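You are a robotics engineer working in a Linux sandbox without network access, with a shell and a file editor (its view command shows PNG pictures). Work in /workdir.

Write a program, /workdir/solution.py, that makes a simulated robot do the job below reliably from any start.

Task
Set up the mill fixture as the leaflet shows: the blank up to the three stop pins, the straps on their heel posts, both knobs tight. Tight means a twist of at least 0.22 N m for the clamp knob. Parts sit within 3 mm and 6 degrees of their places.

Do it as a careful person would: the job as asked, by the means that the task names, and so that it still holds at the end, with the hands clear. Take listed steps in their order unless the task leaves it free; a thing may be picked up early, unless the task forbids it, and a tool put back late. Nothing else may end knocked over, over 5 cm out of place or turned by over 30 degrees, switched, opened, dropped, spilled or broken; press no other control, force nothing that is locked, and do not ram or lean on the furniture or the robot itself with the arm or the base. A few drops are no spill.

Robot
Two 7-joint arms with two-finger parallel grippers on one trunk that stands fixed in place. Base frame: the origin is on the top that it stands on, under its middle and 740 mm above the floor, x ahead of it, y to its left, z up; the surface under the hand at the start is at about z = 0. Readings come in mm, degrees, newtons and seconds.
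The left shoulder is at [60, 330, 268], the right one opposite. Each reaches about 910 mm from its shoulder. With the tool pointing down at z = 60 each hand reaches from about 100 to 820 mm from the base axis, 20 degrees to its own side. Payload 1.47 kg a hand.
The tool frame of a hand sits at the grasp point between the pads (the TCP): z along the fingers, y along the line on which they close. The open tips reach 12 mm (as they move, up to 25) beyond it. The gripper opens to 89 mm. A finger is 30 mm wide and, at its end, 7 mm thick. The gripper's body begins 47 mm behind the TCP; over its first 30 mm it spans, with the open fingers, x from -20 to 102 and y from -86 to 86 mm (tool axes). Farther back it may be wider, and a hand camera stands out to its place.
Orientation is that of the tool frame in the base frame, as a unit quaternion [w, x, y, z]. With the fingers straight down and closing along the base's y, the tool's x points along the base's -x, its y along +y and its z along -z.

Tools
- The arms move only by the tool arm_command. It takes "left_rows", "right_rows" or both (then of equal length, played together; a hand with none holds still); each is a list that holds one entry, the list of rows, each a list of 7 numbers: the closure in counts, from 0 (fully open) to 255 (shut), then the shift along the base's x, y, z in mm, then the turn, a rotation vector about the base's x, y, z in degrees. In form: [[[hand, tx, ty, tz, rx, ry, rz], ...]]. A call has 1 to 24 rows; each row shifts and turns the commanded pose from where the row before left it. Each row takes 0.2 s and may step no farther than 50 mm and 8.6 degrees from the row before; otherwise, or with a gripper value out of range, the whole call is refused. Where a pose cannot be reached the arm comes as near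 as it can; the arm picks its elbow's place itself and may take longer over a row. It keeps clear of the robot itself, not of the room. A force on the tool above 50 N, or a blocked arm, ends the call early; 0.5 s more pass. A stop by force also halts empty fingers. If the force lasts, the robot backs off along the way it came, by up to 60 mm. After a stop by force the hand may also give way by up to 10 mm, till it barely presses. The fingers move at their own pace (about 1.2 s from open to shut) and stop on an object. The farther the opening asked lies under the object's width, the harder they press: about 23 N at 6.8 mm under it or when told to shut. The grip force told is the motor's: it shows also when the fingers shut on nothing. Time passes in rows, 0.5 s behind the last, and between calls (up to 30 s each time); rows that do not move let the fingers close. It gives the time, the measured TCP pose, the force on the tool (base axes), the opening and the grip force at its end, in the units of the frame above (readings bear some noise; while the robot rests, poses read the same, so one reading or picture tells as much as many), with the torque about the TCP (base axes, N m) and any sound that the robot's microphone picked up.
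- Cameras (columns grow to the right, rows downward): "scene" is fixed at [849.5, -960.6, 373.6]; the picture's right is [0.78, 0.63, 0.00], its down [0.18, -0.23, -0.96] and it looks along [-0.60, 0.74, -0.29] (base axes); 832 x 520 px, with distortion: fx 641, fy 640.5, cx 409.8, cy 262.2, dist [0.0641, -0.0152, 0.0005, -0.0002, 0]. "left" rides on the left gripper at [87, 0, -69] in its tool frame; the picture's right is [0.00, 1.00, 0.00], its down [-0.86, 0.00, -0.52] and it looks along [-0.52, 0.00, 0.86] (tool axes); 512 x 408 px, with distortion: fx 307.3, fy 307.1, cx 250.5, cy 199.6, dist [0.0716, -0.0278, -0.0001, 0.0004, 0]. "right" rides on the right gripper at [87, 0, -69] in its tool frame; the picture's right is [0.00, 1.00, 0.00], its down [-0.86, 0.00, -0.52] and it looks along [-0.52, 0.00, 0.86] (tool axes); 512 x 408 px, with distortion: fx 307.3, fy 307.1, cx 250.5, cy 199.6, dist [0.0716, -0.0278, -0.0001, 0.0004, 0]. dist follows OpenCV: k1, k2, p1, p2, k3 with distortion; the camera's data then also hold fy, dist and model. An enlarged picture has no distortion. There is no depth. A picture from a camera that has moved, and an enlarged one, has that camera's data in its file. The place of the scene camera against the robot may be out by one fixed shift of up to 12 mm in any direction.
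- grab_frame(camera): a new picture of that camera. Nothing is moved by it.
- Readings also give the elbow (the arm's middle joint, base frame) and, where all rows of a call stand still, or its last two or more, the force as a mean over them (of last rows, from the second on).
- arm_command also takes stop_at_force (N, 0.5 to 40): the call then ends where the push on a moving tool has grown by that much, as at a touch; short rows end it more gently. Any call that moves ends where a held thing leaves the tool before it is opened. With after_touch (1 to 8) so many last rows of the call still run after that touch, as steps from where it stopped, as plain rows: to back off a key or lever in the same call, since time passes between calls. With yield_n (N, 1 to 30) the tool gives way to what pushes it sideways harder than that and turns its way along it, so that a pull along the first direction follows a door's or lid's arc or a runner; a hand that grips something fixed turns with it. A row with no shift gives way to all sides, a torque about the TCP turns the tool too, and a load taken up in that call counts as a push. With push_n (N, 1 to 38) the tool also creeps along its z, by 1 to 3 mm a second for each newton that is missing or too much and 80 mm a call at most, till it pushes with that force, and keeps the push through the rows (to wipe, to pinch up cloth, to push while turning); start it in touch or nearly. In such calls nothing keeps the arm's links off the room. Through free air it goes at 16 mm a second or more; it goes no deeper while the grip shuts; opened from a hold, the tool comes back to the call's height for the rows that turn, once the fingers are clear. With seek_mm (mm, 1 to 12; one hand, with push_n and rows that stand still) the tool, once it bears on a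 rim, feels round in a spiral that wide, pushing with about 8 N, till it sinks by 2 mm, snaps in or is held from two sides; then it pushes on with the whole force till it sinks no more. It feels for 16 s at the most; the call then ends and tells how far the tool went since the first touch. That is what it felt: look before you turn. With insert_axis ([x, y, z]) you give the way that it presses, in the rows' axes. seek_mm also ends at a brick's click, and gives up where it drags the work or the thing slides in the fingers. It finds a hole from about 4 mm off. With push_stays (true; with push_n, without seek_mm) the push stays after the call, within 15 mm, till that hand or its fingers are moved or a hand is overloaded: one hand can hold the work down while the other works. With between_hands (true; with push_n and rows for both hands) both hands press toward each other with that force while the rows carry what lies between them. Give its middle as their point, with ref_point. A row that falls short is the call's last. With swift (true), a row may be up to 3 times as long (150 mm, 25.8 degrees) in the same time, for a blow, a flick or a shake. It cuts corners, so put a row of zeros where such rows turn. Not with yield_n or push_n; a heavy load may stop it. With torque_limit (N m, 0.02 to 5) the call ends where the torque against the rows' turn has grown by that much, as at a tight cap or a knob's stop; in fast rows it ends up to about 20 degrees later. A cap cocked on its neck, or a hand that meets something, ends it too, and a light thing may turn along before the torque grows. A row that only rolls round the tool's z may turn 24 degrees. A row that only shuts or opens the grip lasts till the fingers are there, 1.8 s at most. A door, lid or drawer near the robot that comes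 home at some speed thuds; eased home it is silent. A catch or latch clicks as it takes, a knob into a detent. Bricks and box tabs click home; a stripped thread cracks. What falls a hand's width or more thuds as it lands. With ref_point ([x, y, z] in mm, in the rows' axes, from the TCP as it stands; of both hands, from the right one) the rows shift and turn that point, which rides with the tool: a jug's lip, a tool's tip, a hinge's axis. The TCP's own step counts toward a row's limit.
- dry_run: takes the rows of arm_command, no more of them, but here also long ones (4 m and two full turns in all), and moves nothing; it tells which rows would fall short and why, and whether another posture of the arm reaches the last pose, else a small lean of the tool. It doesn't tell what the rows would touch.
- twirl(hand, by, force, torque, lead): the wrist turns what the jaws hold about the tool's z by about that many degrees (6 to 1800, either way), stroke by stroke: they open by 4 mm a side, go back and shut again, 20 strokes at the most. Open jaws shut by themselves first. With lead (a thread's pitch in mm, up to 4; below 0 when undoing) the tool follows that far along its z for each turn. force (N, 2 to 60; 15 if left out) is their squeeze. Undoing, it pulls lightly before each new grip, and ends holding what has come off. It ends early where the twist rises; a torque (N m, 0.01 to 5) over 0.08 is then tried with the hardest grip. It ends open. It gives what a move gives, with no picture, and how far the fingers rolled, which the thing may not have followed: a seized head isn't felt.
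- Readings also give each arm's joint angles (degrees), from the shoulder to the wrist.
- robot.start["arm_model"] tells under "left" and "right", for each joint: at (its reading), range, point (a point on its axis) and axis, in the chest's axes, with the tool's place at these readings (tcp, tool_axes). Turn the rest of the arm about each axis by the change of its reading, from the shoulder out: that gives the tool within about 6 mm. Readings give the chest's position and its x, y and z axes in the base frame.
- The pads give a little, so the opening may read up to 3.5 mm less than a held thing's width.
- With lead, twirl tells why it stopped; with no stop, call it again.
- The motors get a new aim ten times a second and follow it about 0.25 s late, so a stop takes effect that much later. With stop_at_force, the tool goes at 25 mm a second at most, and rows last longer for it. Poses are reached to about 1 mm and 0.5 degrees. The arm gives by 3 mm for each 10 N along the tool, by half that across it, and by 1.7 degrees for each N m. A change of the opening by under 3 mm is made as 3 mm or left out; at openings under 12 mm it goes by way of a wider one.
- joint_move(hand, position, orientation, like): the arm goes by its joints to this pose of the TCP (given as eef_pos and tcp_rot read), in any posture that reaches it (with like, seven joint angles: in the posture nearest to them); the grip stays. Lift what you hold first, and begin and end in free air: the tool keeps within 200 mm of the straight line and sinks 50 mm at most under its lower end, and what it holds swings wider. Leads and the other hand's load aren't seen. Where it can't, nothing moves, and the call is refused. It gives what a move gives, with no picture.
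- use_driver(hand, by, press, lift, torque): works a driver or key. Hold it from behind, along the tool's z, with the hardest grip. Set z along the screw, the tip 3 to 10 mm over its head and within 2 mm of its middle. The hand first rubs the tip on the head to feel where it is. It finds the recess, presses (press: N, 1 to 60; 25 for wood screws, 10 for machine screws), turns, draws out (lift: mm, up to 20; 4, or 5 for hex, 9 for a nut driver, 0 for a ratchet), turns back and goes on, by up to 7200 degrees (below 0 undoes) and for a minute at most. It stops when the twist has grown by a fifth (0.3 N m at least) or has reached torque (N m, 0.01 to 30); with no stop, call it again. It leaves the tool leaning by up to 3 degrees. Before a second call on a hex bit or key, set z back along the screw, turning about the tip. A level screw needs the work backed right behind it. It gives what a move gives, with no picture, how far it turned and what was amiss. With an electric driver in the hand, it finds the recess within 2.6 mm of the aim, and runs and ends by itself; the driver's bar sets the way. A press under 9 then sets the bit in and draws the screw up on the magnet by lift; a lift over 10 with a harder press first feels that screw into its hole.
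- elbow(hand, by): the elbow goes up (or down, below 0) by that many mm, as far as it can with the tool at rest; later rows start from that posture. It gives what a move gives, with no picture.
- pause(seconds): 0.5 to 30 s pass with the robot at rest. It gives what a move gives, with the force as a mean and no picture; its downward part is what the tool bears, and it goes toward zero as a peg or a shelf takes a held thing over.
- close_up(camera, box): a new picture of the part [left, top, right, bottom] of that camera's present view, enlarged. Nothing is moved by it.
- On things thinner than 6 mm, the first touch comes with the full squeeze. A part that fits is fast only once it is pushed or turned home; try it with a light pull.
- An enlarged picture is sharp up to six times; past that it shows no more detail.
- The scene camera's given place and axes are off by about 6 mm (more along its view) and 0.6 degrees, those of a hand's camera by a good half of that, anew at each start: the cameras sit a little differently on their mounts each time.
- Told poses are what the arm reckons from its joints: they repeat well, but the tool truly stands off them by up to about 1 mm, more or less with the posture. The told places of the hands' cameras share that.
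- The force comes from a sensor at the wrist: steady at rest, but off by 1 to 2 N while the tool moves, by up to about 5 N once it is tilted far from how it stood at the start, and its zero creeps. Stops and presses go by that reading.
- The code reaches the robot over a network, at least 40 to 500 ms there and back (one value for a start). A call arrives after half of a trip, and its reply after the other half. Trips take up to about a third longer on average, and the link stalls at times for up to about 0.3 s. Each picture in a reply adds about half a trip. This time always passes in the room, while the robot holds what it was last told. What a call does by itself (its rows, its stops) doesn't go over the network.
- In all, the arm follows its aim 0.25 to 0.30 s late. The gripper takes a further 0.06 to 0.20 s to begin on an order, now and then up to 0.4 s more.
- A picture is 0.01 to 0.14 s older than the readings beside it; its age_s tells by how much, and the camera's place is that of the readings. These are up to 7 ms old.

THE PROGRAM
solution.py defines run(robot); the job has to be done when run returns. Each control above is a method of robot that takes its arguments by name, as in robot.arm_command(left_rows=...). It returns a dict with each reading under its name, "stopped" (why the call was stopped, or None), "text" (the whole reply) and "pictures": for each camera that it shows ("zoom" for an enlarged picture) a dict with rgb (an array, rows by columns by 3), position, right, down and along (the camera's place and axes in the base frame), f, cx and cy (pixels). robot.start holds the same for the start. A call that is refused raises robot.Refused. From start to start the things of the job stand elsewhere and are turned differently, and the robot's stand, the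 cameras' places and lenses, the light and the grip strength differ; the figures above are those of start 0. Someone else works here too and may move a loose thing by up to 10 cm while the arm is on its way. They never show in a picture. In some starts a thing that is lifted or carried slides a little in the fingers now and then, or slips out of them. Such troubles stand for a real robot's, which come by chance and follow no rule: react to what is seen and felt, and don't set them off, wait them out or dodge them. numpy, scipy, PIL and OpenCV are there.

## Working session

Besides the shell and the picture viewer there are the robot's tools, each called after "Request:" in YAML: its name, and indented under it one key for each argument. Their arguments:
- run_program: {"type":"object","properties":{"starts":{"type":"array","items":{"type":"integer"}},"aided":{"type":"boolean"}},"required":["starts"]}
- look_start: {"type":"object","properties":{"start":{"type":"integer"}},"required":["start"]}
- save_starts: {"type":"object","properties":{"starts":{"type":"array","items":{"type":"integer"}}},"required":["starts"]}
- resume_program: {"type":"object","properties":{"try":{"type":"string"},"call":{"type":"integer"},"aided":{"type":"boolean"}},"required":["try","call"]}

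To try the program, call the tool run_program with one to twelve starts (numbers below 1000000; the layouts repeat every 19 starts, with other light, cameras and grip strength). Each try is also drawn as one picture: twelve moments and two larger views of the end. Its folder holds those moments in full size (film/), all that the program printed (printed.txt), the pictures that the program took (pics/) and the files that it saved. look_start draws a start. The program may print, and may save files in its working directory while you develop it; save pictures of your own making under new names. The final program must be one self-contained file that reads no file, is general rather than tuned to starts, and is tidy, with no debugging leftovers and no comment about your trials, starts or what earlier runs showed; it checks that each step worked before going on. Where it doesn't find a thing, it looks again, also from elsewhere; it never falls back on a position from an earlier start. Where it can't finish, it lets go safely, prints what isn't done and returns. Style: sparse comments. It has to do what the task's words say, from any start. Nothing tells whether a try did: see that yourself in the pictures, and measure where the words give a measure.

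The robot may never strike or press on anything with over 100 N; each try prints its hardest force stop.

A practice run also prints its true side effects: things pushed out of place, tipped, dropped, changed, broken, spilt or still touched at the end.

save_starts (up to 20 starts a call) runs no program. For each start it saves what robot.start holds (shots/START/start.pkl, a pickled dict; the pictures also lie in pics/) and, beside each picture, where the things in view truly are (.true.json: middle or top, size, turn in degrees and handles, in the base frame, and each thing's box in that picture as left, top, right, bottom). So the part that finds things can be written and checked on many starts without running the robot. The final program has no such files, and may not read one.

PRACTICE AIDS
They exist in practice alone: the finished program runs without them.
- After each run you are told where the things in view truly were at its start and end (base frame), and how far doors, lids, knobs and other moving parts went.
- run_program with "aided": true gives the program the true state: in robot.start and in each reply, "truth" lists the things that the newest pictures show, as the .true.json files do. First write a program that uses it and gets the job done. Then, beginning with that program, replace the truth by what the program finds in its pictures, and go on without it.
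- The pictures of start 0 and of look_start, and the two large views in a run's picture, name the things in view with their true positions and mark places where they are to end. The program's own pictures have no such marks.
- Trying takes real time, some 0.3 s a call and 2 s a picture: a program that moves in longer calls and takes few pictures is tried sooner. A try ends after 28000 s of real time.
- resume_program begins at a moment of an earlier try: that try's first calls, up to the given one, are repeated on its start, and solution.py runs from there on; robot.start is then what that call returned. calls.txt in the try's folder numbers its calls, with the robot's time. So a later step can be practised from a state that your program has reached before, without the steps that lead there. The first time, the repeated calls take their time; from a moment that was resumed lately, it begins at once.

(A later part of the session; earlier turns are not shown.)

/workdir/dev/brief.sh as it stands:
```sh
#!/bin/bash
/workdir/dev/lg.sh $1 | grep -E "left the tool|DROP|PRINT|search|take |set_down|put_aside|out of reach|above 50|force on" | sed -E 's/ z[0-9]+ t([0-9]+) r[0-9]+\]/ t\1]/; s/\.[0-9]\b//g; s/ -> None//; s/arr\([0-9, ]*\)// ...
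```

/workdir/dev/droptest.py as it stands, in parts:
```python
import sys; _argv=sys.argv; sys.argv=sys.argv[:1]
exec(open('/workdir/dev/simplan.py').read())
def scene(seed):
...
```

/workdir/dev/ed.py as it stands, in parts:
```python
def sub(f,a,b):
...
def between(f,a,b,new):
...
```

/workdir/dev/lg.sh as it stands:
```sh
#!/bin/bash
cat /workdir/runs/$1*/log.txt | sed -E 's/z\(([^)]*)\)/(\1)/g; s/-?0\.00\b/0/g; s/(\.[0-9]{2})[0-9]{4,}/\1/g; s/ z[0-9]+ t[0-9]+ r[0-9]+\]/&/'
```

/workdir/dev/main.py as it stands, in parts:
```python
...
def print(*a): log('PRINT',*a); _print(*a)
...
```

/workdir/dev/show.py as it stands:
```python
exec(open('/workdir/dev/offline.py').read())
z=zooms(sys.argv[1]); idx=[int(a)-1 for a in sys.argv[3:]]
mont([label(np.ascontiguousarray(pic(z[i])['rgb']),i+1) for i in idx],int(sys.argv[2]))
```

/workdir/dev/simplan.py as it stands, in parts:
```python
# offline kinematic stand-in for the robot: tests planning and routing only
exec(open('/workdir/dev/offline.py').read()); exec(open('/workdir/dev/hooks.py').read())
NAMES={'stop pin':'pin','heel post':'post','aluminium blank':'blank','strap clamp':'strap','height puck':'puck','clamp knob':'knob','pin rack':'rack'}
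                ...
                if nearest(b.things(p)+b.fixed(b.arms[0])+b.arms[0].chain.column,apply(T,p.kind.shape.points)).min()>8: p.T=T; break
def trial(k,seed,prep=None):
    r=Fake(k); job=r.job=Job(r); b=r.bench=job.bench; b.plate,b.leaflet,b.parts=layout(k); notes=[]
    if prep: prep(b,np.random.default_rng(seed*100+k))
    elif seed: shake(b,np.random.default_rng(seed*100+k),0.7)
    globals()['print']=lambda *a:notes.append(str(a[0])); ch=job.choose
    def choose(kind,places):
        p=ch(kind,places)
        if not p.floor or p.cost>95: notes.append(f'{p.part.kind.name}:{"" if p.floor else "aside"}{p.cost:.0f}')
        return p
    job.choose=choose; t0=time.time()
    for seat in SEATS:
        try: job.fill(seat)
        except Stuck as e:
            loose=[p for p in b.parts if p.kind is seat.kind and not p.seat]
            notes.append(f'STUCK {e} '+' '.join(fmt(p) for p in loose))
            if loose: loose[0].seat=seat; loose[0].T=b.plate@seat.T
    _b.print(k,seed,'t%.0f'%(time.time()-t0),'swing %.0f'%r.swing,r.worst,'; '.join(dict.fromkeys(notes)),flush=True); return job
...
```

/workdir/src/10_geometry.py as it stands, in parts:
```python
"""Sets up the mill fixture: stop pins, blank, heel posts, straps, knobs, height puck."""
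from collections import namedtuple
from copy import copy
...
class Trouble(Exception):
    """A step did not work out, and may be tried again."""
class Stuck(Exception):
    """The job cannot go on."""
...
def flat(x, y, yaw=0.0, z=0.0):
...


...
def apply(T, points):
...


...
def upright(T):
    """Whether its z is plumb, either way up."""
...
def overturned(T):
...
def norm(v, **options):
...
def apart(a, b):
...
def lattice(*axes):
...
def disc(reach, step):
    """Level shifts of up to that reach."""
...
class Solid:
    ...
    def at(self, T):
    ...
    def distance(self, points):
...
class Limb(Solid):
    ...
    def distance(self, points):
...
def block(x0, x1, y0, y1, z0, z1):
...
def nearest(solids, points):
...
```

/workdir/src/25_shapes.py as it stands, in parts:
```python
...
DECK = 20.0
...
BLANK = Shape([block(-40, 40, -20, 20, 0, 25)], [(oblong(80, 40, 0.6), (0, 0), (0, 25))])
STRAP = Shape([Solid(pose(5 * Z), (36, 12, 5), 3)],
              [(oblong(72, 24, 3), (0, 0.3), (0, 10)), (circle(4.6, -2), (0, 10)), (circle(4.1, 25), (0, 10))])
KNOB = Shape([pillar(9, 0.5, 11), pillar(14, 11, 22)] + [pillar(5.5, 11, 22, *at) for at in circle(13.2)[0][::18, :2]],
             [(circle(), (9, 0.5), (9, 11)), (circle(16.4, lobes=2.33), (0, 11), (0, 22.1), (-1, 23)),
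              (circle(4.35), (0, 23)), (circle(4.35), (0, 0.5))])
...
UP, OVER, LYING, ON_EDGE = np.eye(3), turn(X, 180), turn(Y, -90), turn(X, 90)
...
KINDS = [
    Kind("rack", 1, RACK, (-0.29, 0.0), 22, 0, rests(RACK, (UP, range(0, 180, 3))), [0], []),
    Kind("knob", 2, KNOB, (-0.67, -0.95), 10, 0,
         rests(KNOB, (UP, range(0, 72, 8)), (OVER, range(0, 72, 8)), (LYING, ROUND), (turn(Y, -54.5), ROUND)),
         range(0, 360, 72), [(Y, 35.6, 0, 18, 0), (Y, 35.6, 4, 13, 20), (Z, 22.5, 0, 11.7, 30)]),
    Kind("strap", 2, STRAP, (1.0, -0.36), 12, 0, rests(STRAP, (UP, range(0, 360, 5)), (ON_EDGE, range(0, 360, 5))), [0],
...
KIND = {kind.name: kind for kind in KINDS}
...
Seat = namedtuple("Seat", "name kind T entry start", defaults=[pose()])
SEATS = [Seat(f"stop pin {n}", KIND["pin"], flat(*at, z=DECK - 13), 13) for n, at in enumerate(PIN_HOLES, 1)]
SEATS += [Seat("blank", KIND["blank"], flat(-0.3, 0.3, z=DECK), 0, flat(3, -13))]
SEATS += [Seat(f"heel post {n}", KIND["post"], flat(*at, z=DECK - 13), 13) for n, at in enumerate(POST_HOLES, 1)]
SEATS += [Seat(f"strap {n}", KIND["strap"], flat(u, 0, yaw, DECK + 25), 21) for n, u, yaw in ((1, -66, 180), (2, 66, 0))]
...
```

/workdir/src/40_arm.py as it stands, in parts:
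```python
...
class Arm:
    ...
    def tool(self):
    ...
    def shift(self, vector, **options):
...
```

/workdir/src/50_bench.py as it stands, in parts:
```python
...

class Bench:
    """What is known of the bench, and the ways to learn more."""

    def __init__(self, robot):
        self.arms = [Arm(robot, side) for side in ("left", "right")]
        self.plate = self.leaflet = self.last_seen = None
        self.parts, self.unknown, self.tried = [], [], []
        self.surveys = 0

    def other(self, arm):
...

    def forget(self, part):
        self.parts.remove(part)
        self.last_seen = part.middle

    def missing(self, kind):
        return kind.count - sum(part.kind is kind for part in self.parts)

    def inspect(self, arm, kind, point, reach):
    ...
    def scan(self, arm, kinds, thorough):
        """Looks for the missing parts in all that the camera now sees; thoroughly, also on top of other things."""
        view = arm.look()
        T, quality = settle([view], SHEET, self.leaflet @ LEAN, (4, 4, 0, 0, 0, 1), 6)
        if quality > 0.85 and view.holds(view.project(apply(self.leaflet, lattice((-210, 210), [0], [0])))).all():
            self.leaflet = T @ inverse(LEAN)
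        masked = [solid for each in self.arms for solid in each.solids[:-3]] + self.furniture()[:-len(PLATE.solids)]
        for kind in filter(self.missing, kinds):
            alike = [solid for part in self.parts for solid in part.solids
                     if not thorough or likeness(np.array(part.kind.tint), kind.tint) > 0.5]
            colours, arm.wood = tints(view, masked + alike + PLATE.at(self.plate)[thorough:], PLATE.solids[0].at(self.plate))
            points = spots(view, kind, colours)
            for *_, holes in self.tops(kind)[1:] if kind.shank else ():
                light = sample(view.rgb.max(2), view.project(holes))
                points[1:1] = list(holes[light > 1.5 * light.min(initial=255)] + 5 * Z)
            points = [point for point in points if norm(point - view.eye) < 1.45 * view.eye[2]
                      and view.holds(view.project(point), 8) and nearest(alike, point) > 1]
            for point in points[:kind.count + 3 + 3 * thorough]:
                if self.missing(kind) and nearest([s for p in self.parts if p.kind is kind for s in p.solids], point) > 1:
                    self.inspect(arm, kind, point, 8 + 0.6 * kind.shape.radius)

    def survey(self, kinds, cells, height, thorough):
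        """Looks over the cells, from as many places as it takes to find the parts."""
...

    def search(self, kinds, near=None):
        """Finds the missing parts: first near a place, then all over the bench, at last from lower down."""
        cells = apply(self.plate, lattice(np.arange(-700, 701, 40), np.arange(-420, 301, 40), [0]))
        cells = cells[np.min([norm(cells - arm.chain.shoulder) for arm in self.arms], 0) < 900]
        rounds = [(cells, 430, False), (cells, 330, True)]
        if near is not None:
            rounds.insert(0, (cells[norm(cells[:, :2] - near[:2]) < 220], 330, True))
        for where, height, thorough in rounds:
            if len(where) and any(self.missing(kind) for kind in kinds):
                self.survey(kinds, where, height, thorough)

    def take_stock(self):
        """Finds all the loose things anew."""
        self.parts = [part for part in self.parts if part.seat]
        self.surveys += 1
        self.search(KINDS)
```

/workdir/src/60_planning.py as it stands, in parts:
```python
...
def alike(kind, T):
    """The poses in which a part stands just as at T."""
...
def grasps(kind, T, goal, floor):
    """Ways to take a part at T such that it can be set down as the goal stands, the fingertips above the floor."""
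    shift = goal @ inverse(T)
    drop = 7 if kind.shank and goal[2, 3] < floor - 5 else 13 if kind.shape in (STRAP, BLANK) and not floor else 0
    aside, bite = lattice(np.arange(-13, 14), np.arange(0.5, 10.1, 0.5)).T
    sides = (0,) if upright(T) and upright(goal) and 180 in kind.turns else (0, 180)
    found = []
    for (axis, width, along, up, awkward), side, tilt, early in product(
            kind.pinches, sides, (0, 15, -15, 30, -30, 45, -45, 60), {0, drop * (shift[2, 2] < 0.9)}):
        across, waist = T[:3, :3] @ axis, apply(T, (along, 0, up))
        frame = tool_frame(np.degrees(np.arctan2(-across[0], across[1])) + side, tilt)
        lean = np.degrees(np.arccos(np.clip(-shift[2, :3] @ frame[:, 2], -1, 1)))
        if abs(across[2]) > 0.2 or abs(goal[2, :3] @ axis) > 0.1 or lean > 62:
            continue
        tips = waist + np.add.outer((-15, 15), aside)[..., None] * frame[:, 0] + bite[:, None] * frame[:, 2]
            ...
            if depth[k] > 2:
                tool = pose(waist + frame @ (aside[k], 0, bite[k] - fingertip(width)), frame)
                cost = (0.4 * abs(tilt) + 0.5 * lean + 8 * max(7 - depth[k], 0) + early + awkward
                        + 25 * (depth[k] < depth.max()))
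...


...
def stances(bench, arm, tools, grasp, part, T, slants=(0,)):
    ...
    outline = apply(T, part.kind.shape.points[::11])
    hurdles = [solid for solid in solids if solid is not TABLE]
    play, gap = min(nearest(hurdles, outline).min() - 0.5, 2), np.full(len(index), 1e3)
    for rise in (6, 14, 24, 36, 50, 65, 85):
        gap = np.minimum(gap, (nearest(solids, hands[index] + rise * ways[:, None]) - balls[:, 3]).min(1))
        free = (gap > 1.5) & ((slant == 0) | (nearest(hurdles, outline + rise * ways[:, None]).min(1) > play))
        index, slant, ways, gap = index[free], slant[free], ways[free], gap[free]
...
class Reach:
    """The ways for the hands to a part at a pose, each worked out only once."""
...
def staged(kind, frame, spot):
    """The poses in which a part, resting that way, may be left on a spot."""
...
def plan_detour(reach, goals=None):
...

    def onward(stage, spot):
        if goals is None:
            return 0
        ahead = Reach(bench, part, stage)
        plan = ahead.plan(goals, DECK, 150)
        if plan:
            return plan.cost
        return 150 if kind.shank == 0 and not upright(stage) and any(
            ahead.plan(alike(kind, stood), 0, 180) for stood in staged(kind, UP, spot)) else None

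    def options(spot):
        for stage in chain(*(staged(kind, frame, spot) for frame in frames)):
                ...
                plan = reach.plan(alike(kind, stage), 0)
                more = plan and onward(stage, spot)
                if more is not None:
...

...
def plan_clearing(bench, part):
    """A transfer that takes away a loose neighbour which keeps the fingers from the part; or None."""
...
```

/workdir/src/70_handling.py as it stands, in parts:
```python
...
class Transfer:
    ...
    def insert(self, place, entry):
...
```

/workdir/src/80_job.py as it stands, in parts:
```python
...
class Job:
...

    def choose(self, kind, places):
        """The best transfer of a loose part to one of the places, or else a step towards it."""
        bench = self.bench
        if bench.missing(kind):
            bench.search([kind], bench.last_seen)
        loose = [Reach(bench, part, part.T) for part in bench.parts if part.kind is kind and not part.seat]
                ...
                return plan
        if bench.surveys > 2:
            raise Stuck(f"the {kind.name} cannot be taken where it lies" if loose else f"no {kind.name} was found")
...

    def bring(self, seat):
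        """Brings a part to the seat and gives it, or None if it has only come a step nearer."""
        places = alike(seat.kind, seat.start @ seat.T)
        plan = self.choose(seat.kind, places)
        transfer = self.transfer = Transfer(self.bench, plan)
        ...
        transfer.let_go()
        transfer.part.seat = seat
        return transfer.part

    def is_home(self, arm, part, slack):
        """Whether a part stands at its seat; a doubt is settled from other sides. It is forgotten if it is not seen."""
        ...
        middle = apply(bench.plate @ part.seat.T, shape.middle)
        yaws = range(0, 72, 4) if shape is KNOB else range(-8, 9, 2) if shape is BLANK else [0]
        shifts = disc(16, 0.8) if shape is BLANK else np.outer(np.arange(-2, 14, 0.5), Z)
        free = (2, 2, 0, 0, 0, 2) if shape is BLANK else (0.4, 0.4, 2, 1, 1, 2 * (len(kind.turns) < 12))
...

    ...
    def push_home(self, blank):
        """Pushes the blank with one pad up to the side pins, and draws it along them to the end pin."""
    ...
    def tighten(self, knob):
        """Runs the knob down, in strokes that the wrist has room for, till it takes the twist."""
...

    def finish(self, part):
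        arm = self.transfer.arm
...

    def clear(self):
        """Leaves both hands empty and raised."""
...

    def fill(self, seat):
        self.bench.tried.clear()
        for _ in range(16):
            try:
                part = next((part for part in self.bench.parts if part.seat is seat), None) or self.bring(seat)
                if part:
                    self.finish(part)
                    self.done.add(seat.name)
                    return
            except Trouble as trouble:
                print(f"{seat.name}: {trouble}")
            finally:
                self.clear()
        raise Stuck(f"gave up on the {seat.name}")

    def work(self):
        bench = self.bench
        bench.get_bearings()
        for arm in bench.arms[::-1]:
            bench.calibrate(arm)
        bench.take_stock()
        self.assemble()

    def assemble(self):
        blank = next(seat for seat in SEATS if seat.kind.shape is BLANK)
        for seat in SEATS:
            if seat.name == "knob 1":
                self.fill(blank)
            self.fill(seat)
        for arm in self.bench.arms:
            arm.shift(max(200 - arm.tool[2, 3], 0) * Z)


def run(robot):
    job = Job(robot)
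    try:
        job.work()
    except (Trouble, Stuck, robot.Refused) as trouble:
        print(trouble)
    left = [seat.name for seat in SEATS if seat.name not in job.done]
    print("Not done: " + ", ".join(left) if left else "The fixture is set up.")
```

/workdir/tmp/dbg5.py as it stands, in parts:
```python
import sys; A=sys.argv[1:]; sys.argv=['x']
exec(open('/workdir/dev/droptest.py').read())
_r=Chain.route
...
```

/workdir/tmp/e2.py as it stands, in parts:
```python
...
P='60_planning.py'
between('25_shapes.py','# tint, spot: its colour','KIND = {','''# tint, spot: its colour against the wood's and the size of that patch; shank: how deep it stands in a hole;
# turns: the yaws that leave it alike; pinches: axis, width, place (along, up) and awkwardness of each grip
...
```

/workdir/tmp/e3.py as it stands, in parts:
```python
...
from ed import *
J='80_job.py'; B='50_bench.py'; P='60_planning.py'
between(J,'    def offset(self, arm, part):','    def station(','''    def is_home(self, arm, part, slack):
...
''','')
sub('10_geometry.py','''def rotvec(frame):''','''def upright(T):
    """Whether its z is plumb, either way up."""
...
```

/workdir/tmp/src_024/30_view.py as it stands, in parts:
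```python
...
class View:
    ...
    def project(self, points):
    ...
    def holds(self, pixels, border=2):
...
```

```bash
cd /workdir; dev/brief.sh 026_start58 150 | head -75
```

```text
[25 t44] take st0<349 544 40 y30 (0 0 -1.00)> st46<377 253 47 y-134 (0 0 -1.00)>
[26 t46] DROP <314 361 108 y113 (0.27 0.04 0.96)>
[29 t51] PRINT stop pin 1: the pin is not in the fingers
[47 t66] search (pin) [318 362 123]
[60 t94] take st0<676 386 40 y15 (0 0 -1.00)> st46<377 253 47 y-134 (0 0 -1.00)>
[92 t142] take st0<650 368 41 y-0 (0 0 -1.00)> st16<379 215 47 y-89 (0 0 -1.00)>
[130 t209] take st47<247 324 27 y-151 (-0.76 -0.41 -0.50)> st1<272 -13 36 y-105 (0.13 0.48 -0.87)>
[142 t232] set_down 
[163 t266] take st0<277 5 40 y60 (0 0 -1.00)> st14<349 184 47 y15 (0 0 -1.00)>
[196 t322] take st1<679 271 26 y-64 (0 0 -1.00)> st40<333 228 47 y45 (0 0 -1.00)>
[197 t324] DROP <470 239 156 y169 (0.16 -0.05 0.99)>
[200 t329] PRINT blank: the blank is not in the fingers
[206 t335] search (blank) [472 238 168]
[225 t371] take st30<517 237 29 y13 (0.49 0.12 -0.87)> st11<332 226 50 y45 (0.35 0.36 -0.87)>
[271 t462] take st0<595 511 42 y15 (0 0 -1.00)> st16<408 284 49 y45 (0 0 -1.00)>
[290 t492] take st0<532 231 44 y30 (0.22 0.13 -0.97)> st17<283 156 50 y45 (0.18 0.19 -0.97)> TROUBLE the post is no longer there
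[290 t492] PRINT heel post 2: the post is no longer there
[296 t500] search (post) [530 230  23. ]
[303 t519] take st2<566 253 41 y-30 (0 0 -1.00)> st0<278 7 40 y-60 (0 0 -1.00)> TROUBLE the puck is no longer there
[303 t519] PRINT heel post 2: the puck is no longer there
[314 t554] take st26<550 272 30 y89 (0 -0.50 -0.87)> st16<297 18 29 y-150 (-0.75 -0.43 -0.50)> TROUBLE the fingers met something beside the post
[314 t554] PRINT heel post 2: the fingers met something beside the post
[320 t563] search (post) [550 268.    9. ]
[331 t603] take st87<550 272 30 y89 (0 -0.50 -0.87)> st16<297 18 29 y-150 (-0.75 -0.43 -0.50)> TROUBLE the fingers met something beside the post
[331 t603] PRINT heel post 2: the fingers met something beside the post
[337 t612] search (post) [550 268   9. ]
[348 t649] take st146<550 272 30 y89 (0 -0.50 -0.87)> st16<297 18 29 y-150 (-0.75 -0.43 -0.50)> TROUBLE the fingers met something beside the post
[348 t649] PRINT heel post 2: the fingers met something beside the post
[354 t658] search (post) [550 268   9. ]
[365 t699] take st206<550 272 30 y89 (-0.01 -0.50 -0.87)> st16<297 18 29 y-150 (-0.75 -0.43 -0.50)> TROUBLE the fingers met something beside the post
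[365 t699] PRINT heel post 2: the fingers met something beside the post
[371 t708] search (post) [550 268.    9. ]
[387 t755] take st267<550 272 30 y89 (0 -0.50 -0.87)> st16<297 18 29 y-150 (-0.75 -0.43 -0.50)>
[401 t780] set_down 
[426 t826] take st0<278 7 42 y60 (0 0 -1.00)> st18<282 155 48 y-134 (0 0 -1.00)>
[460 t880]   stopped arm_command stopped in row 5 (right hand): the held thing left the tool
[460 t880] take st1<380 75 26 y20 (0 0 -1.00)> st4<391 267 71 y45 (0 0 -1.00)> TROUBLE the strap is not in the fingers
[460 t880] PRINT strap 1: the strap is not in the fingers
[465 t885] search (strap) [376  78 108]
[484 t917] take st6<370 87 26 y39 (0 0 -1.00)> st7<391 267 71 y45 (0 0 -1.00)>
[485 t919] DROP <342 176 111 y42 (0.15 -0.08 0.98)>
[488 t924] PRINT strap 1: the strap is not in the fingers
[493 t932] search (strap) [343 176 116]
[515 t971] take st31<75 91 26 y47 (0 0 -1.00)> st7<391 267 71 y-134 (0 0 -1.00)>
[551 t1026] take st28<437 60 19 y133 (0 0 -1.00)> st5<298 173 64 y-44 (0 0 -1.00)>
[578 t1065] PRINT blank: the blank is not seen in its place
[582 t1070] search (blank) [345 220  32]
[598 t1099] take st22<335 227 46 y-150 (0 0 -1.00)> st29<333 227 46 y45 (0 0 -1.00)>
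[604 t1108] PRINT blank: the blank cannot be brought to its place
[605 t1109] put_aside TROUBLE there is no room to set the blank down
[605 t1109] PRINT there is no room to set the blank down
[605 t1109] put_aside TROUBLE there is no room to set the blank down
[605 t1109] PRINT there is no room to set the blank down
[605 t1109] put_aside TROUBLE there is no room to set the blank down
[605 t1109] PRINT there is no room to set the blank down
[605 t1109] put_aside TROUBLE there is no room to set the blank down
[605 t1109] PRINT there is no room to set the blank down
[743 t1310] search (blank) [333 228  51]
[749 t1332] take st32<5 -668 25 y136 (0.19 -0.18 -0.97)> st2<273 7 25 y-178 (0.26 0.01 -0.97)> TROUBLE the blank is no longer there
[749 t1332] PRINT blank: the blank is no longer there
[860 t1489] search (blank) [   6 -669   20. ]
[867 t1520] take st31<4 -667 24 y-43 (0.51 -0.49 -0.71)> st18<272 7 24 y1 (0.71 0.02 -0.71)> TROUBLE the arm found no way to the blank
[867 t1520] PRINT blank: the arm found no way to the blank
[878 t1556] take st107<5 -668 25 y136 (0.19 -0.18 -0.97)> st2<273 7 25 y-178 (0.26 0.01 -0.97)> TROUBLE the blank is no longer there
[878 t1556] PRINT blank: the blank is no longer there
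[989 t1708] search (blank) [   6 -669   20. ]
[996 t1740] take st106<4 -667 24 y-43 (0.51 -0.49 -0.71)> st18<272 7 24 y1 (0.71 0.02 -0.71)> TROUBLE the arm found no way to the blank
[996 t1740] PRINT blank: the arm found no way to the blank
[998 t1755] take st161<4 -667 24 y136 (0.36 -0.34 -0.87)> st6<202 -61 24 y136 (0.36 -0.34 -0.87)> TROUBLE the arm found no way to the blank
[998 t1755] PRINT blank: the arm found no way to the blank
[999 t1773] take st181<4 -667 24 y-43 (0.51 -0.49 -0.71)> st18<272 7 24 y1 (0.71 0.02 -0.71)> TROUBLE the arm found no way to the blank
[999 t1773] PRINT blank: the arm found no way to the blank
[1007 t1801] take st251<5 -668 25 y136 (0.19 -0.18 -0.97)> st2<273 7 25 y-178 (0.26 0.01 -0.97)> TROUBLE the blank is no longer there
[1007 t1801] PRINT blank: the blank is no longer there
[1117 t1957] search (blank) [   6 -669   20. ]
```

View /workdir/runs/026_start58/film.png

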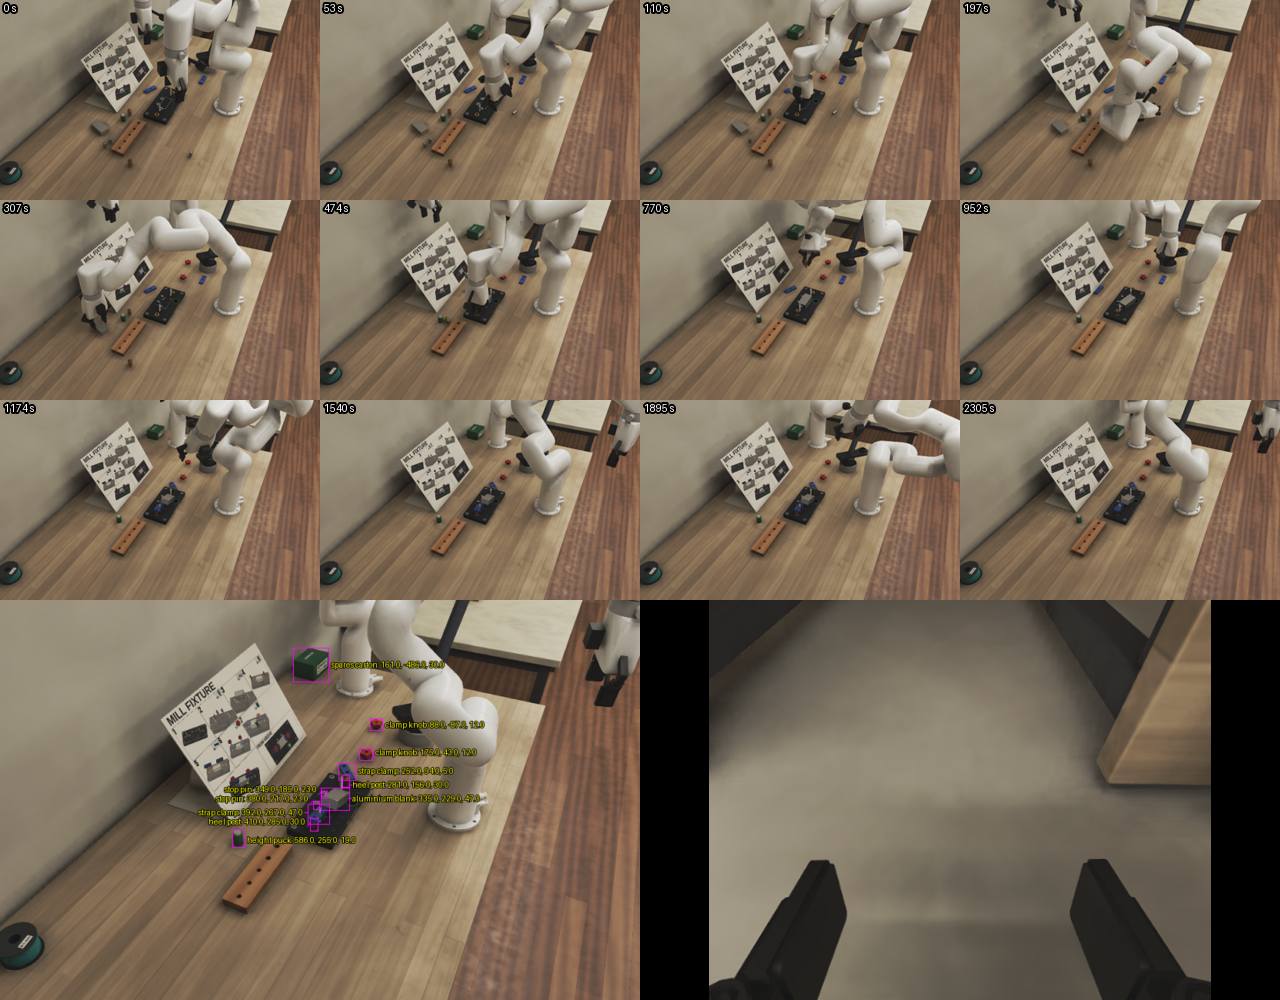

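```bash
cd /workdir; dev/brief.sh 026_start62 140 | sed -n 1,32p; dev/lg.sh 026_start62 | grep -B22 "not seen in its place" | grep -vE "locate" | cut -c1-200 | tail -20
```

```text
[25 t63] take st0<188 -102 40 y-75 (0 0 -1.00)> st38<382 -186 47 y-45 (0 0 -1.00)>
[26 t64] DROP <195 -107 126 y106 (-0.02 0.01 1.00)>
[29 t69] PRINT stop pin 1: the pin is not in the fingers
[39 t76] search (pin) [ 195 -107  141]
[55 t123] take st0<240 -66 40 y-60 (0 0 -1.00)> st38<382 -186 47 y-45 (0 0 -1.00)>
[90 t199]   stopped arm_command stopped in row 5 (left hand): the held thing left the tool
[90 t199] take st1<422 -4 41 y-15 (0 0 -1.00)> st14<420 -185 47 y-15 (0 0 -1.00)> TROUBLE the pin is not in the fingers
[90 t199] PRINT stop pin 2: the pin is not in the fingers
[96 t204] search (pin) [421  -4 102]
[113 t246] take st26<189 -135 30 y-101 (0.10 0.49 -0.87)> st16<175 -95 29 y-180 (-0.87 0 -0.50)>
[120 t262] set_down 
[138 t296] take st15<151 -95 41 y-75 (-0.01 0 -1.00)> st14<420 -185 47 y-15 (0 0 -1.00)>
[171 t360] take st1<420 -41 27 y-89 (0 0 -1.00)> st1<157 -101 27 y-44 (0 0 -1.00)>
[177 t373] set_down 
[200 t413] take st26<167 -111 27 y135 (-0.62 0.61 -0.50)> st14<468 -206 51 y29 (-0.43 -0.25 -0.87)>
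[233 t483] PRINT stop pin 3: the pin is not seen in its place
[240 t486] search (pin) [ 453 -216.    27]
[259 t530] take st6<466 -208 50 y31 (-0.43 -0.26 -0.87)> st17<153 -19 29 y150 (-0.75 0.43 -0.50)>
[266 t547] set_down 
[286 t587] take st6<133 -7 41 y45 (0 0 -1.00)> st30<450 -215 47 y-75 (0 0 -1.00)>
[322 t651] take st5<359 -359 29 y-94 (-0.02 -0.26 -0.97)> st20<410 -231 49 y-45 (0.18 -0.18 -0.97)>
[361 t730] take st0<311 88 42 y60 (0 0 -1.00)> st17<352 -155 48 y134 (0 0 -1.00)>
[362 t732] DROP <373 -13 141 y-83 (-0.10 -0.08 0.99)>
[365 t738] PRINT heel post 1: the post is not in the fingers
[370 t743] search (post) [371 -15 164]
[389 t782] take st2<539 -102 42 y-120 (0 0 -1.00)> st18<352 -155 48 y134 (0 0 -1.00)>
[390 t784] DROP <514 -91 129 y55 (0.03 -0.03 1.00)>
[393 t789] PRINT heel post 1: the post is not in the fingers
[398 t794] search (post) [515 -92 153]
[418 t832] take st7<420 -50 29 y142 (-0.56 0.43 -0.71)> st22<352 -134 50 y89 (0 -0.71 -0.71)>
[453 t916] PRINT heel post 1: the post does not go home
[461 t932] set_down 
[200 z45 t413 r389] take st26<167.6 -111.0 27.8 y135.3 (-0.62 0.61 -0.50)> st14<468.9 -206.3 51.1 y29.7 (-0.43 -0.25 -0.87)> -> None
[207 z46 t423 r402]    regard <-0.0 0.5 43.4 y-0.3 (-0.45 -0.01 -0.89)> 0.75 <-0.3 0.5 43.7 y-0.3 (-0.45 -0.01 -0.89)> 0.75
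[209 z47 t428 r408]    regard <0.1 0.4 43.4 y0.3 (-0.45 0 -0.89)> 0.62 <-0.4 0.4 43.8 y0.3 (-0.45 0 -0.89)> 0.63
[210 z48 t428 r409]    plate False <-0.1 -0.0 -0.5 y-0.0 (0 0 1.00)> 0.82
[215 z48 t437 r416]   stopped arm_command stopped in row 6 (right hand): touch
[215 z48 t437 r416] press <450.8 -216.5 6.4 y29.7 (0 0 1.00)> 20 -> 6.25
[216 z48 t454 r436]   text arm_command left_mean force: [0.51, 0.49, 0.36] | left_gripper_width: 23.6 | right_mean force: [-0.34, -0.04, 7.63] | right_gripper_width: 13.6 | the right tool went since t
[216 z48 t454 r436] feel -> None
[217 z48 t455 r437] press <450.8 -216.5 6.4 y29.7 (0 0 1.00)> 20 12 -> -1.75
[219 z49 t457 r440]    plate False <-0.1 0.2 0.3 y-0.1 (0 0 1.00)> 0.65
[219 z49 t457 r440] offset stop pin 3 <-0.4 -0.2 -2.5 y-0.0 (0.03 0.02 1.00)> 0.27
[224 z50 t464 r445]    plate False <-0.1 0.1 -0.4 y0.2 (0 0 1.00)> 0.73
[224 z50 t464 r445] offset stop pin 3 <1.0 0.4 1.8 y-0.0 (-0.07 -0.02 1.00)> 0.17
[227 z51 t470 r449]    plate False <0.3 0.2 -0.5 y0.1 (0 0 1.00)> 0.81
[227 z51 t470 r449] offset stop pin 3 <-0.3 -1.3 22.0 y-0.0 (-0.01 -0.01 1.00)> 0.35
[230 z52 t479 r455]    plate False <-0.3 0.1 0.6 y-0.0 (0 0 1.00)> 0.80
[230 z52 t479 r455] offset stop pin 3 <-0.0 0.8 1.6 y0.0 (-0.01 0.03 1.00)> 0.14
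[233 z53 t483 r458]    plate False <0.0 -0.1 -0.1 y0.1 (0 0 1.00)> 0.71
[233 z53 t483 r458] offset stop pin 3 <-1.3 0.8 12.4 y0.0 (0.02 0 1.00)> 0.27
[233 z53 t483 r458] PRINT stop pin 3: the pin is not seen in its place
```

```bash
cd /workdir; dev/lg.sh 026_start62 | grep -B40 "does not go home" | grep -vE "locate|stopped" | cut -c1-330 | tail -26
```

```text
[389 z86 t782 r716] take st2<539.1 -102.3 42.0 y-120.0 (0 0 -1.00)> st18<352.0 -155.3 48.6 y134.8 (0 0 -1.00)> -> None
[390 z86 t784 r718] DROP <514.3 -91.3 129.6 y55.4 (0.03 -0.03 1.00)>
[393 z86 t789 r722] PRINT heel post 1: the post is not in the fingers
[398 z88 t794 r728] identify View post [485.3 -66.6  23. ] 21.98 -> (<501.1 -78.4 9.0 y-44.3 (-0.72 0.70 0)>, 0.66)
[398 z88 t794 r728] search (post) [515.2 -92.4 153.3] -> None
[406 z89 t812 r740] refit post<390.5 -27.0 9.0 y142.4 (0.79 -0.61 0)> moved 0.3 True
[408 z90 t817 r744] refit post<390.5 -27.2 9.0 y142.4 (0.79 -0.61 0)> moved 0.2 True
[418 z91 t832 r755] take st7<420.8 -50.5 29.9 y142.3 (-0.56 0.43 -0.71)> st22<352.1 -134.4 50.3 y89.8 (0 -0.71 -0.71)> -> None
[423 z92 t840 r764]    regard <11.6 0.3 42.5 y-0.9 (-0.68 -0.01 -0.73)> 0.60 <10.5 0.3 43.2 y-0.6 (-0.65 0 -0.76)> 0.66
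[425 z93 t844 r770]    regard <11.5 0.3 42.6 y-0.7 (-0.68 0 -0.74)> 0.63 <10.7 0.3 43.3 y-0.7 (-0.67 0 -0.74)> 0.69
[426 z94 t844 r771]    plate False <0.4 -0.6 -0.3 y-0.0 (0 0 1.00)> 0.79
[431 z94 t853 r777] press <351.9 -156.0 6.2 y89.8 (0 0 1.00)> 20 -> 7.16
[432 z94 t859 r783] feel -> None
[433 z94 t861 r786] press <351.9 -156.0 6.2 y89.8 (0 0 1.00)> 20 12 -> 6.86
[435 z95 t863 r788]    regard <11.9 0.3 41.9 y-0.7 (-0.70 0 -0.71)> 0.72 <11.4 0.3 42.3 y-0.9 (-0.70 0 -0.71)> 0.72
[436 z96 t863 r789]    plate False <-0.1 0.2 0.1 y0.0 (0 0 1.00)> 0.80
[441 z96 t871 r795] press <351.9 -155.8 6.3 y89.8 (0 0 1.00)> 20 -> 6.31
[442 z96 t889 r815]   text arm_command left_mean force: [0.2, 0.46, 0.14] | left_gripper_width: 88.3 | right_mean force: [-0.21, -0.09, 6.95] | right_gripper_width: 18.0 | the right tool went since the first touch: [-1.7, 2.4, 0.2]
[442 z96 t889 r815] feel -> None
[443 z96 t892 r818] press <351.9 -155.8 6.3 y89.8 (0 0 1.00)> 20 12 -> 4.71
[445 z97 t893 r821]    regard <12.6 1.6 41.7 y-3.9 (-0.71 -0.04 -0.70)> 0.55 <8.8 1.2 44.7 y-2.2 (-0.61 -0.04 -0.79)> 0.63
[446 z98 t893 r822]    plate False <0.0 -0.1 -0.1 y0.0 (0 0 1.00)> 0.77
[451 z98 t902 r829] press <351.8 -155.9 6.2 y89.8 (0 0 1.00)> 20 -> 6.95
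[452 z98 t913 r842] feel -> None
[453 z98 t916 r845] press <351.8 -155.9 6.2 y89.8 (0 0 1.00)> 20 12 -> 8.85
[453 z98 t916 r845] PRINT heel post 1: the post does not go home
```

```bash
cd /workdir; grep -n "since t" runs/026_start62/log.txt | sed -E 's/.*(the (right|left) tool went.*)/\1/' | cut -c1-300; python3 dev/show.py runs/026_start62 4 45 47 48 49 51 53 93 97
```

```text
the left tool went since the first touch: [-0.5, -0.2, -2.8]
the right tool went since the first touch: [0.9, 0.2, -7.8]
the right tool went since the first touch: [-1.1, 2.6, -9.3] | stopped in row 4 (right hand): it sank and bears again, or is held from two sides; the commanded pose is now the measured one
the right tool went since the first touch: [-1.7, 2.4, 0.2]
the right tool went since the first touch: [-0.1, 3.2, -9.2] | stopped in row 4 (right hand): it sank and bears again, or is held from two sides; the commanded pose is now the measured one
the left tool went since the first touch: [-0.9, 1.2, -0.4] | stopped in row 4 (left hand): it sank and bears again, or is held from two sides; the commanded pose is now the measured one
```

View /workdir/tmp/m.png

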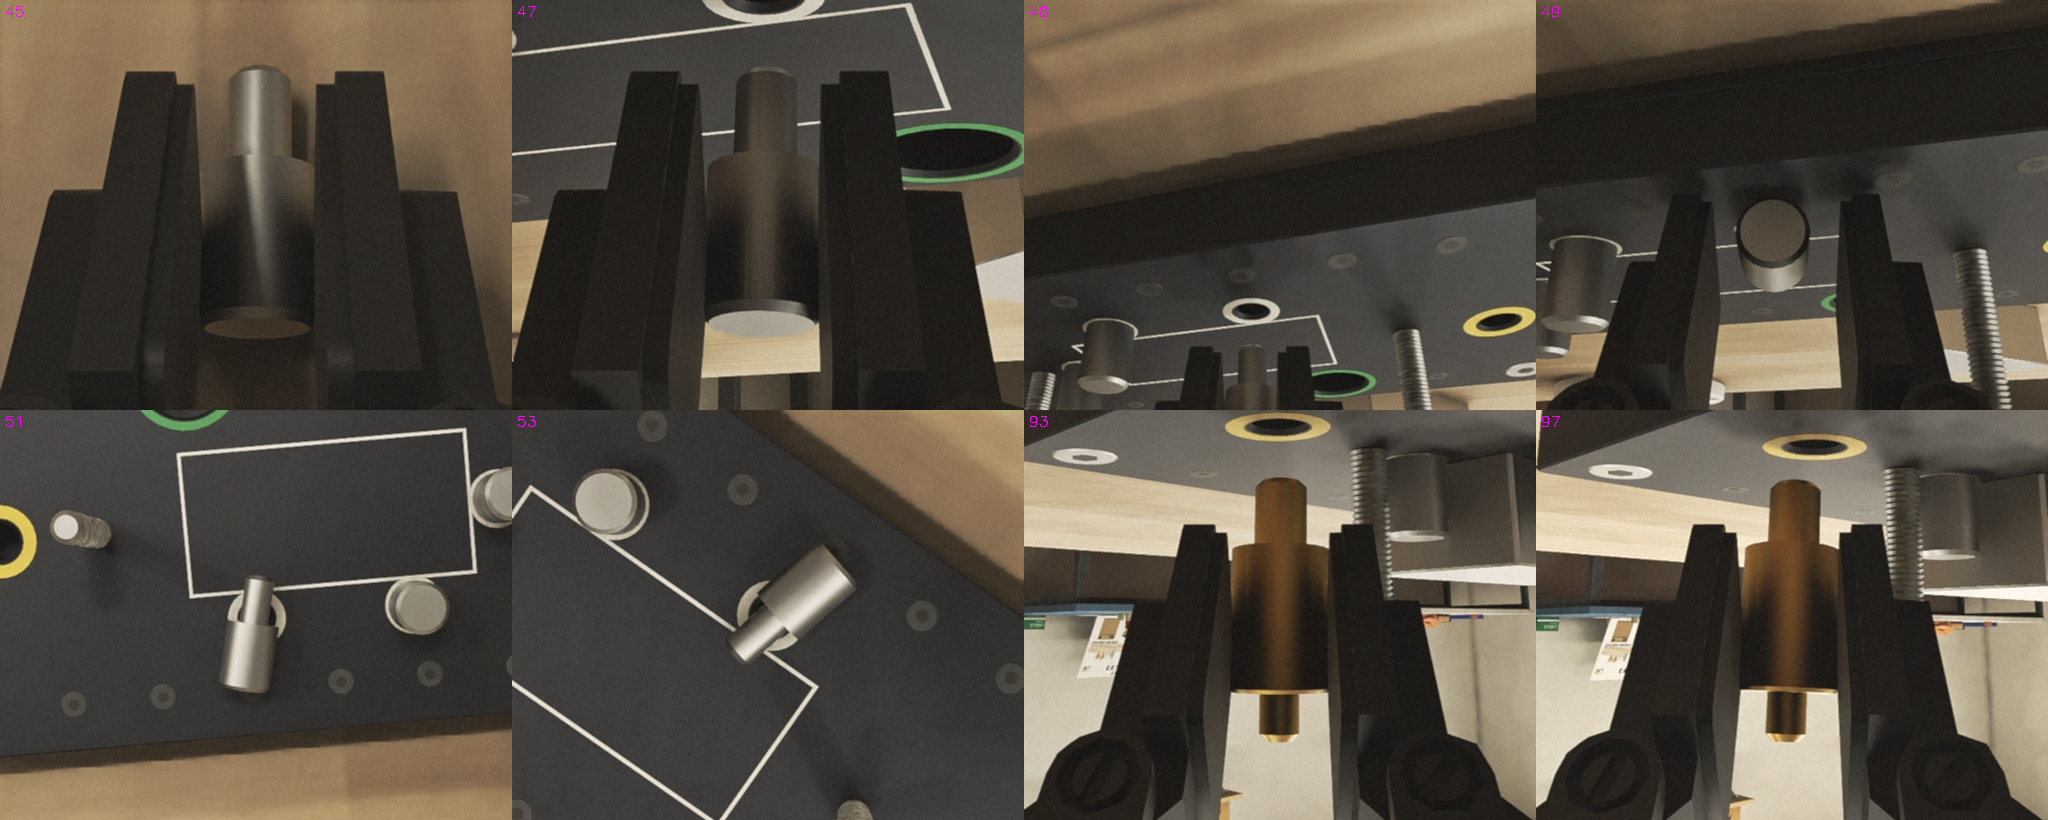

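```bash
cd /workdir; cat > tmp/e4.py <<'E'
import sys; sys.path.insert(0,'/workdir/dev')
from ed import *
J='80_job.py'; B='50_bench.py'; P='60_planning.py'
sub(P,'''    drop = 7 if kind.shank and goal[2, 3] < floor - 5 else 13 if kind.shape in (STRAP, BLANK) and not floor else 0
''','''    drops = (0, 13) if kind.shape in (STRAP, BLANK) and shift[2, 2] < 0.9 else (0,)
''')
sub(P,'{0, drop * (shift[2, 2] < 0.9)}):','drops):')
sub(P,'cost = (0.4 * abs(tilt) + 0.5 * lean','cost = (0.5 * abs(tilt) - 0.1 * tilt + 0.5 * lean')
sub(P,'''    hurdles = [solid for solid in solids if solid is not TABLE]
''','''    hurdles = [solid for solid in solids if solid not in fixed or len(slants) > 1 and solid is not TABLE]
''')
sub(P,'''(gap > 1.5) & ((slant == 0) | (nearest(hurdles, outline + rise * ways[:, None]).min(1) > play))''','''(gap > 1.5) & (nearest(hurdles, outline + rise * ways[:, None]).min(1) > play)''')
between(P,'    def onward(stage, spot):','    def options(spot):','''    def onward(stage, spot):
        ahead = Reach(bench, part, stage)
        if upright(stage):
            plan = ahead.plan(goals, DECK, 150)
            return plan and plan.cost
        plan = ahead.plan(alike(kind, staged(kind, UP, spot)[0]), 0, 150)
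        return plan and plan.cost + 100

''')
sub(P,'more = plan and onward(stage, spot)','more = plan and (0 if goals is None else onward(stage, spot))')
between(J,'''        if bench.missing(kind):
            bench.search''','''        if bench.surveys > 2''','''        bench.search([kind])
        loose = [Reach(bench, part, part.T) for part in bench.parts if part.kind is kind and not part.seat]
        standing = [reach for reach in loose if upright(reach.T) and not overturned(reach.T)]
        goals = bench.plate @ places
        plans = list(filter(None, (reach.plan(goals, DECK, 170) for reach in standing)))
        if plans:
            return min(plans, key=lambda plan: plan.cost)
        for plan in chain((plan_detour(reach, goals) for reach in loose), (reach.plan(goals, DECK) for reach in standing),
                          (plan_clearing(bench, reach.part) for reach in loose)):
            if plan:
                return plan
''')
sub(J,'''        places = alike(seat.kind, seat.start @ seat.T)
''','''        for strap in self.seated(STRAP) if seat is BLANK_SEAT else ():
            self.done.discard(strap.seat.name)
            strap.seat = None
        places = alike(seat.kind, seat.start @ seat.T)
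''')
sub(J,'''        transfer.part.seat = seat
''','''        transfer.part.seat = seat
        self.bench.tried.clear()
''')
sub(J,'''    def choose(self''','''    def seated(self, shape):
        return [part for part in self.bench.parts if part.seat and part.kind.shape is shape]

    def choose(self''')
sub(J,'range(-8, 9, 2) if shape is BLANK','range(-24, 25, 2) if shape is BLANK')
sub(J,'disc(16, 0.8) if shape is BLANK','disc(20, 0.8) if shape is BLANK')
between(J,'    def finish(self, part):','    def clear(self):','''    def fill(self, seat):
        """One go at a seat; tells whether its part now sits as it should."""
        there = next((part for part in self.bench.parts if part.seat is seat), None)
        part = there or self.bring(seat)
        if not part:
            return False
        try:
            if seat.kind.shape is KNOB:
                self.tighten(part)
            elif seat is BLANK_SEAT:
                if not (there and self.is_home(self.transfer.arm, part, 1.5)):
                    self.push_home(part)
            elif not self.is_home(self.transfer.arm, part, 2.5):
                raise Trouble(f"the {part.kind.name} is not home")
        except Trouble:
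            part.seat = seat if seat.kind.shape is KNOB else None
            raise
        part.T = self.bench.plate @ seat.T
        return True

''')
between(J,'''    def fill(self, seat):
        self.bench.tried.clear()''','    def work(self):','')
between(J,'    def assemble(self):','def run(robot):','''    def assemble(self):
        """Fills the seats in order. Till it is clamped, the blank is checked again after whatever may have shifted it."""
        goes = Counter()
        while len(self.done) < len(SEATS):
            seat = next(seat for seat in SEATS if seat.name not in self.done)
            if goes[seat.name] >= 16:
                raise Stuck(f"gave up on the {seat.name}")
            doubt = False
            try:
                if self.fill(seat):
                    self.done.add(seat.name)
                    doubt = seat.name == "strap 2"
            except Trouble as trouble:
                print(f"{seat.name}: {trouble}")
                doubt = True
            finally:
                self.clear()
            goes[seat.name] += seat.name not in self.done
            if doubt and not self.seated(KNOB):
                self.done.discard(BLANK_SEAT.name)
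        for arm in self.bench.arms:
            arm.shift(max(200 - arm.tool[2, 3], 0) * Z)


''')
sub('10_geometry.py','import namedtuple','import Counter, namedtuple')
sub('25_shapes.py','''SEATS += [Seat("blank", KIND["blank"], flat(-0.3, 0.3, z=DECK), 0, flat(3, -13))]
''','''BLANK_SEAT = Seat("blank", KIND["blank"], flat(-0.3, 0.3, z=DECK), 0, flat(3, -13))
SEATS += [BLANK_SEAT]
''')
between(B,'    def forget(self, part):','    def missing(','''    def forget(self, part):
        """Forgets a part, and the loose ones round it, which it may have knocked."""
        self.parts = [other for other in self.parts
                      if other is not part and (other.seat or not other.kind.pinches or apart(other.T, part.T) > 110)]
        self.last_seen = part.middle

''')
sub(B,'''and view.holds(view.project(point), 8) and nearest(alike, point) > 1]''','''and view.holds(view.project(point), 8) and nearest(alike, point) > 1
                      and BENCH.at(self.plate).distance(point) < 0]''')
sub(B,'''class Bench:
''','''BENCH = block(-750, 750, -420, 450, -50, 100)


class Bench:
''')
between(B,'    def search(self, kinds, near=None):','    def take_stock','''    def search(self, kinds):
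        """Finds missing parts: any near where one was lost, then those kinds all over the bench, at last from lower down."""
        cells = apply(self.plate, lattice(np.arange(-700, 701, 40), np.arange(-420, 301, 40), [0]))
        cells = cells[np.min([norm(cells - arm.chain.shoulder) for arm in self.arms], 0) < 900]
        rounds = [(kinds, cells, 430, False), (kinds, cells, 330, True)]
        if self.last_seen is not None:
            rounds.insert(0, (KINDS, cells[norm(cells[:, :2] - self.last_seen[:2]) < 220], 330, True))
        self.last_seen = None
        for sought, where, height, thorough in rounds:
            if len(where) and any(self.missing(kind) for kind in sought):
                self.survey(sought, where, height, thorough)

''')
# dev harness
sub('/workdir/dev/simplan.py','''        try: job.fill(seat)
''','''        try: fill(job,seat)
''')
sub('/workdir/dev/simplan.py','''def trial(k''','''def fill(job,seat):
    for _ in range(16):
        try:
            if job.fill(seat): return
        except Trouble as e: print(e)
        finally: job.clear()
    raise Stuck('gave up')
def trial(k''')
sub('/workdir/dev/droptest.py','try: job.fill(seat)','try: fill(job,seat)')
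E
python3 tmp/e4.py; python3 dev/build.py; sed -n '/^def plan_detour/,/^def plan_clearing/p' src/60_planning.py; cd tmp; (timeout 3000 python3 ../dev/droptest.py "range(0,50)" > d0.txt 2>&1 &  timeout 3000 python3 ../dev/droptest.py "range(80,130)" > d1.txt 2>&1; wait); cat d0.txt d1.txt | awk '{print $2}' | sort | uniq -c; cat d0.txt d1.txt | grep -v " ok " | cut -c1-230; echo; cat d0.txt d1.txt | grep " ok " | grep -E "cannot|no way" | cut -c1-250
```

```text
1746 lines; longest 136
def plan_detour(reach, goals=None):
    """A transfer to a free spot, in a pose from which the part can go on to the goals or be stood up; or None."""
    bench, part, kind, now = reach.bench, reach.part, reach.part.kind, reach.T[:3, :3]
    frames = [LYING] if overturned(now) else [now] if upright(now) else [UP, now]

    def onward(stage, spot):
        ahead = Reach(bench, part, stage)
        if upright(stage):
            plan = ahead.plan(goals, DECK, 150)
            return plan and plan.cost
        plan = ahead.plan(alike(kind, staged(kind, UP, spot)[0]), 0, 150)
        return plan and plan.cost + 100

    def options(spot):
        for stage in chain(*(staged(kind, frame, spot) for frame in frames)):
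            if apart(stage, part.T) > 20 or norm(rotvec(stage[:3, :3] @ now.T)) > 20:
                plan = reach.plan(alike(kind, stage), 0)
                more = plan and (0 if goals is None else onward(stage, spot))
                if more is not None:
                    yield plan._replace(cost=plan.cost + more)

    if not reach.exists():
        return None
    plans = (plan for spot in islice(free_spots(bench, part), 8) for plan in islice(options(spot), 1))
    return min(islice(plans, 3), key=lambda plan: plan.cost, default=None)


def plan_clearing(bench, part):
Still running in the background as job /tmp/bash_jobs.1000/8d7bf5daad02 (pid 8826).
```

```bash
cd /workdir/tmp; ls /tmp/bash_jobs.1000/8d7bf5daad02; cat d0.txt d1.txt | awk '{print $2}' | sort | uniq -c; cat d0.txt d1.txt | grep -v " ok " | cut -c1-230; echo; cat d0.txt d1.txt | grep " ok " | grep -E "cannot|no way" | cut -c1-250; cat d0.txt d1.txt | grep " ok " | awk -F';' '{print NF}' | sort | uniq -c
```

```text
pid
rc
stderr
stdout
waiter
      2 FAIL
     98 ok
14 FAIL stop pin 2 <177.2 -46.3 7.0 y-162.6 z(0.95 0.30 0.00)> touch near [120, 60, 10] 1 t28 99 the pin cannot be taken where it lies
42 FAIL stop pin 1 <582.9 275.1 7.0 y-8.8 z(-0.99 0.15 0.00)> touch near [100, 30, 11] 1 t7 99 the pin cannot be taken where it lies

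17 ok knob 1 <117.2 49.3 23.0 y138.9 z(0.00 0.00 -1.00)> free near [120, 60, 10] 15 t35 30 knob:aside359; knob:aside87; the arm found no way to the knob; knob:aside131; knob:1
     18 1
     35 2
     44 3
      1 5
```

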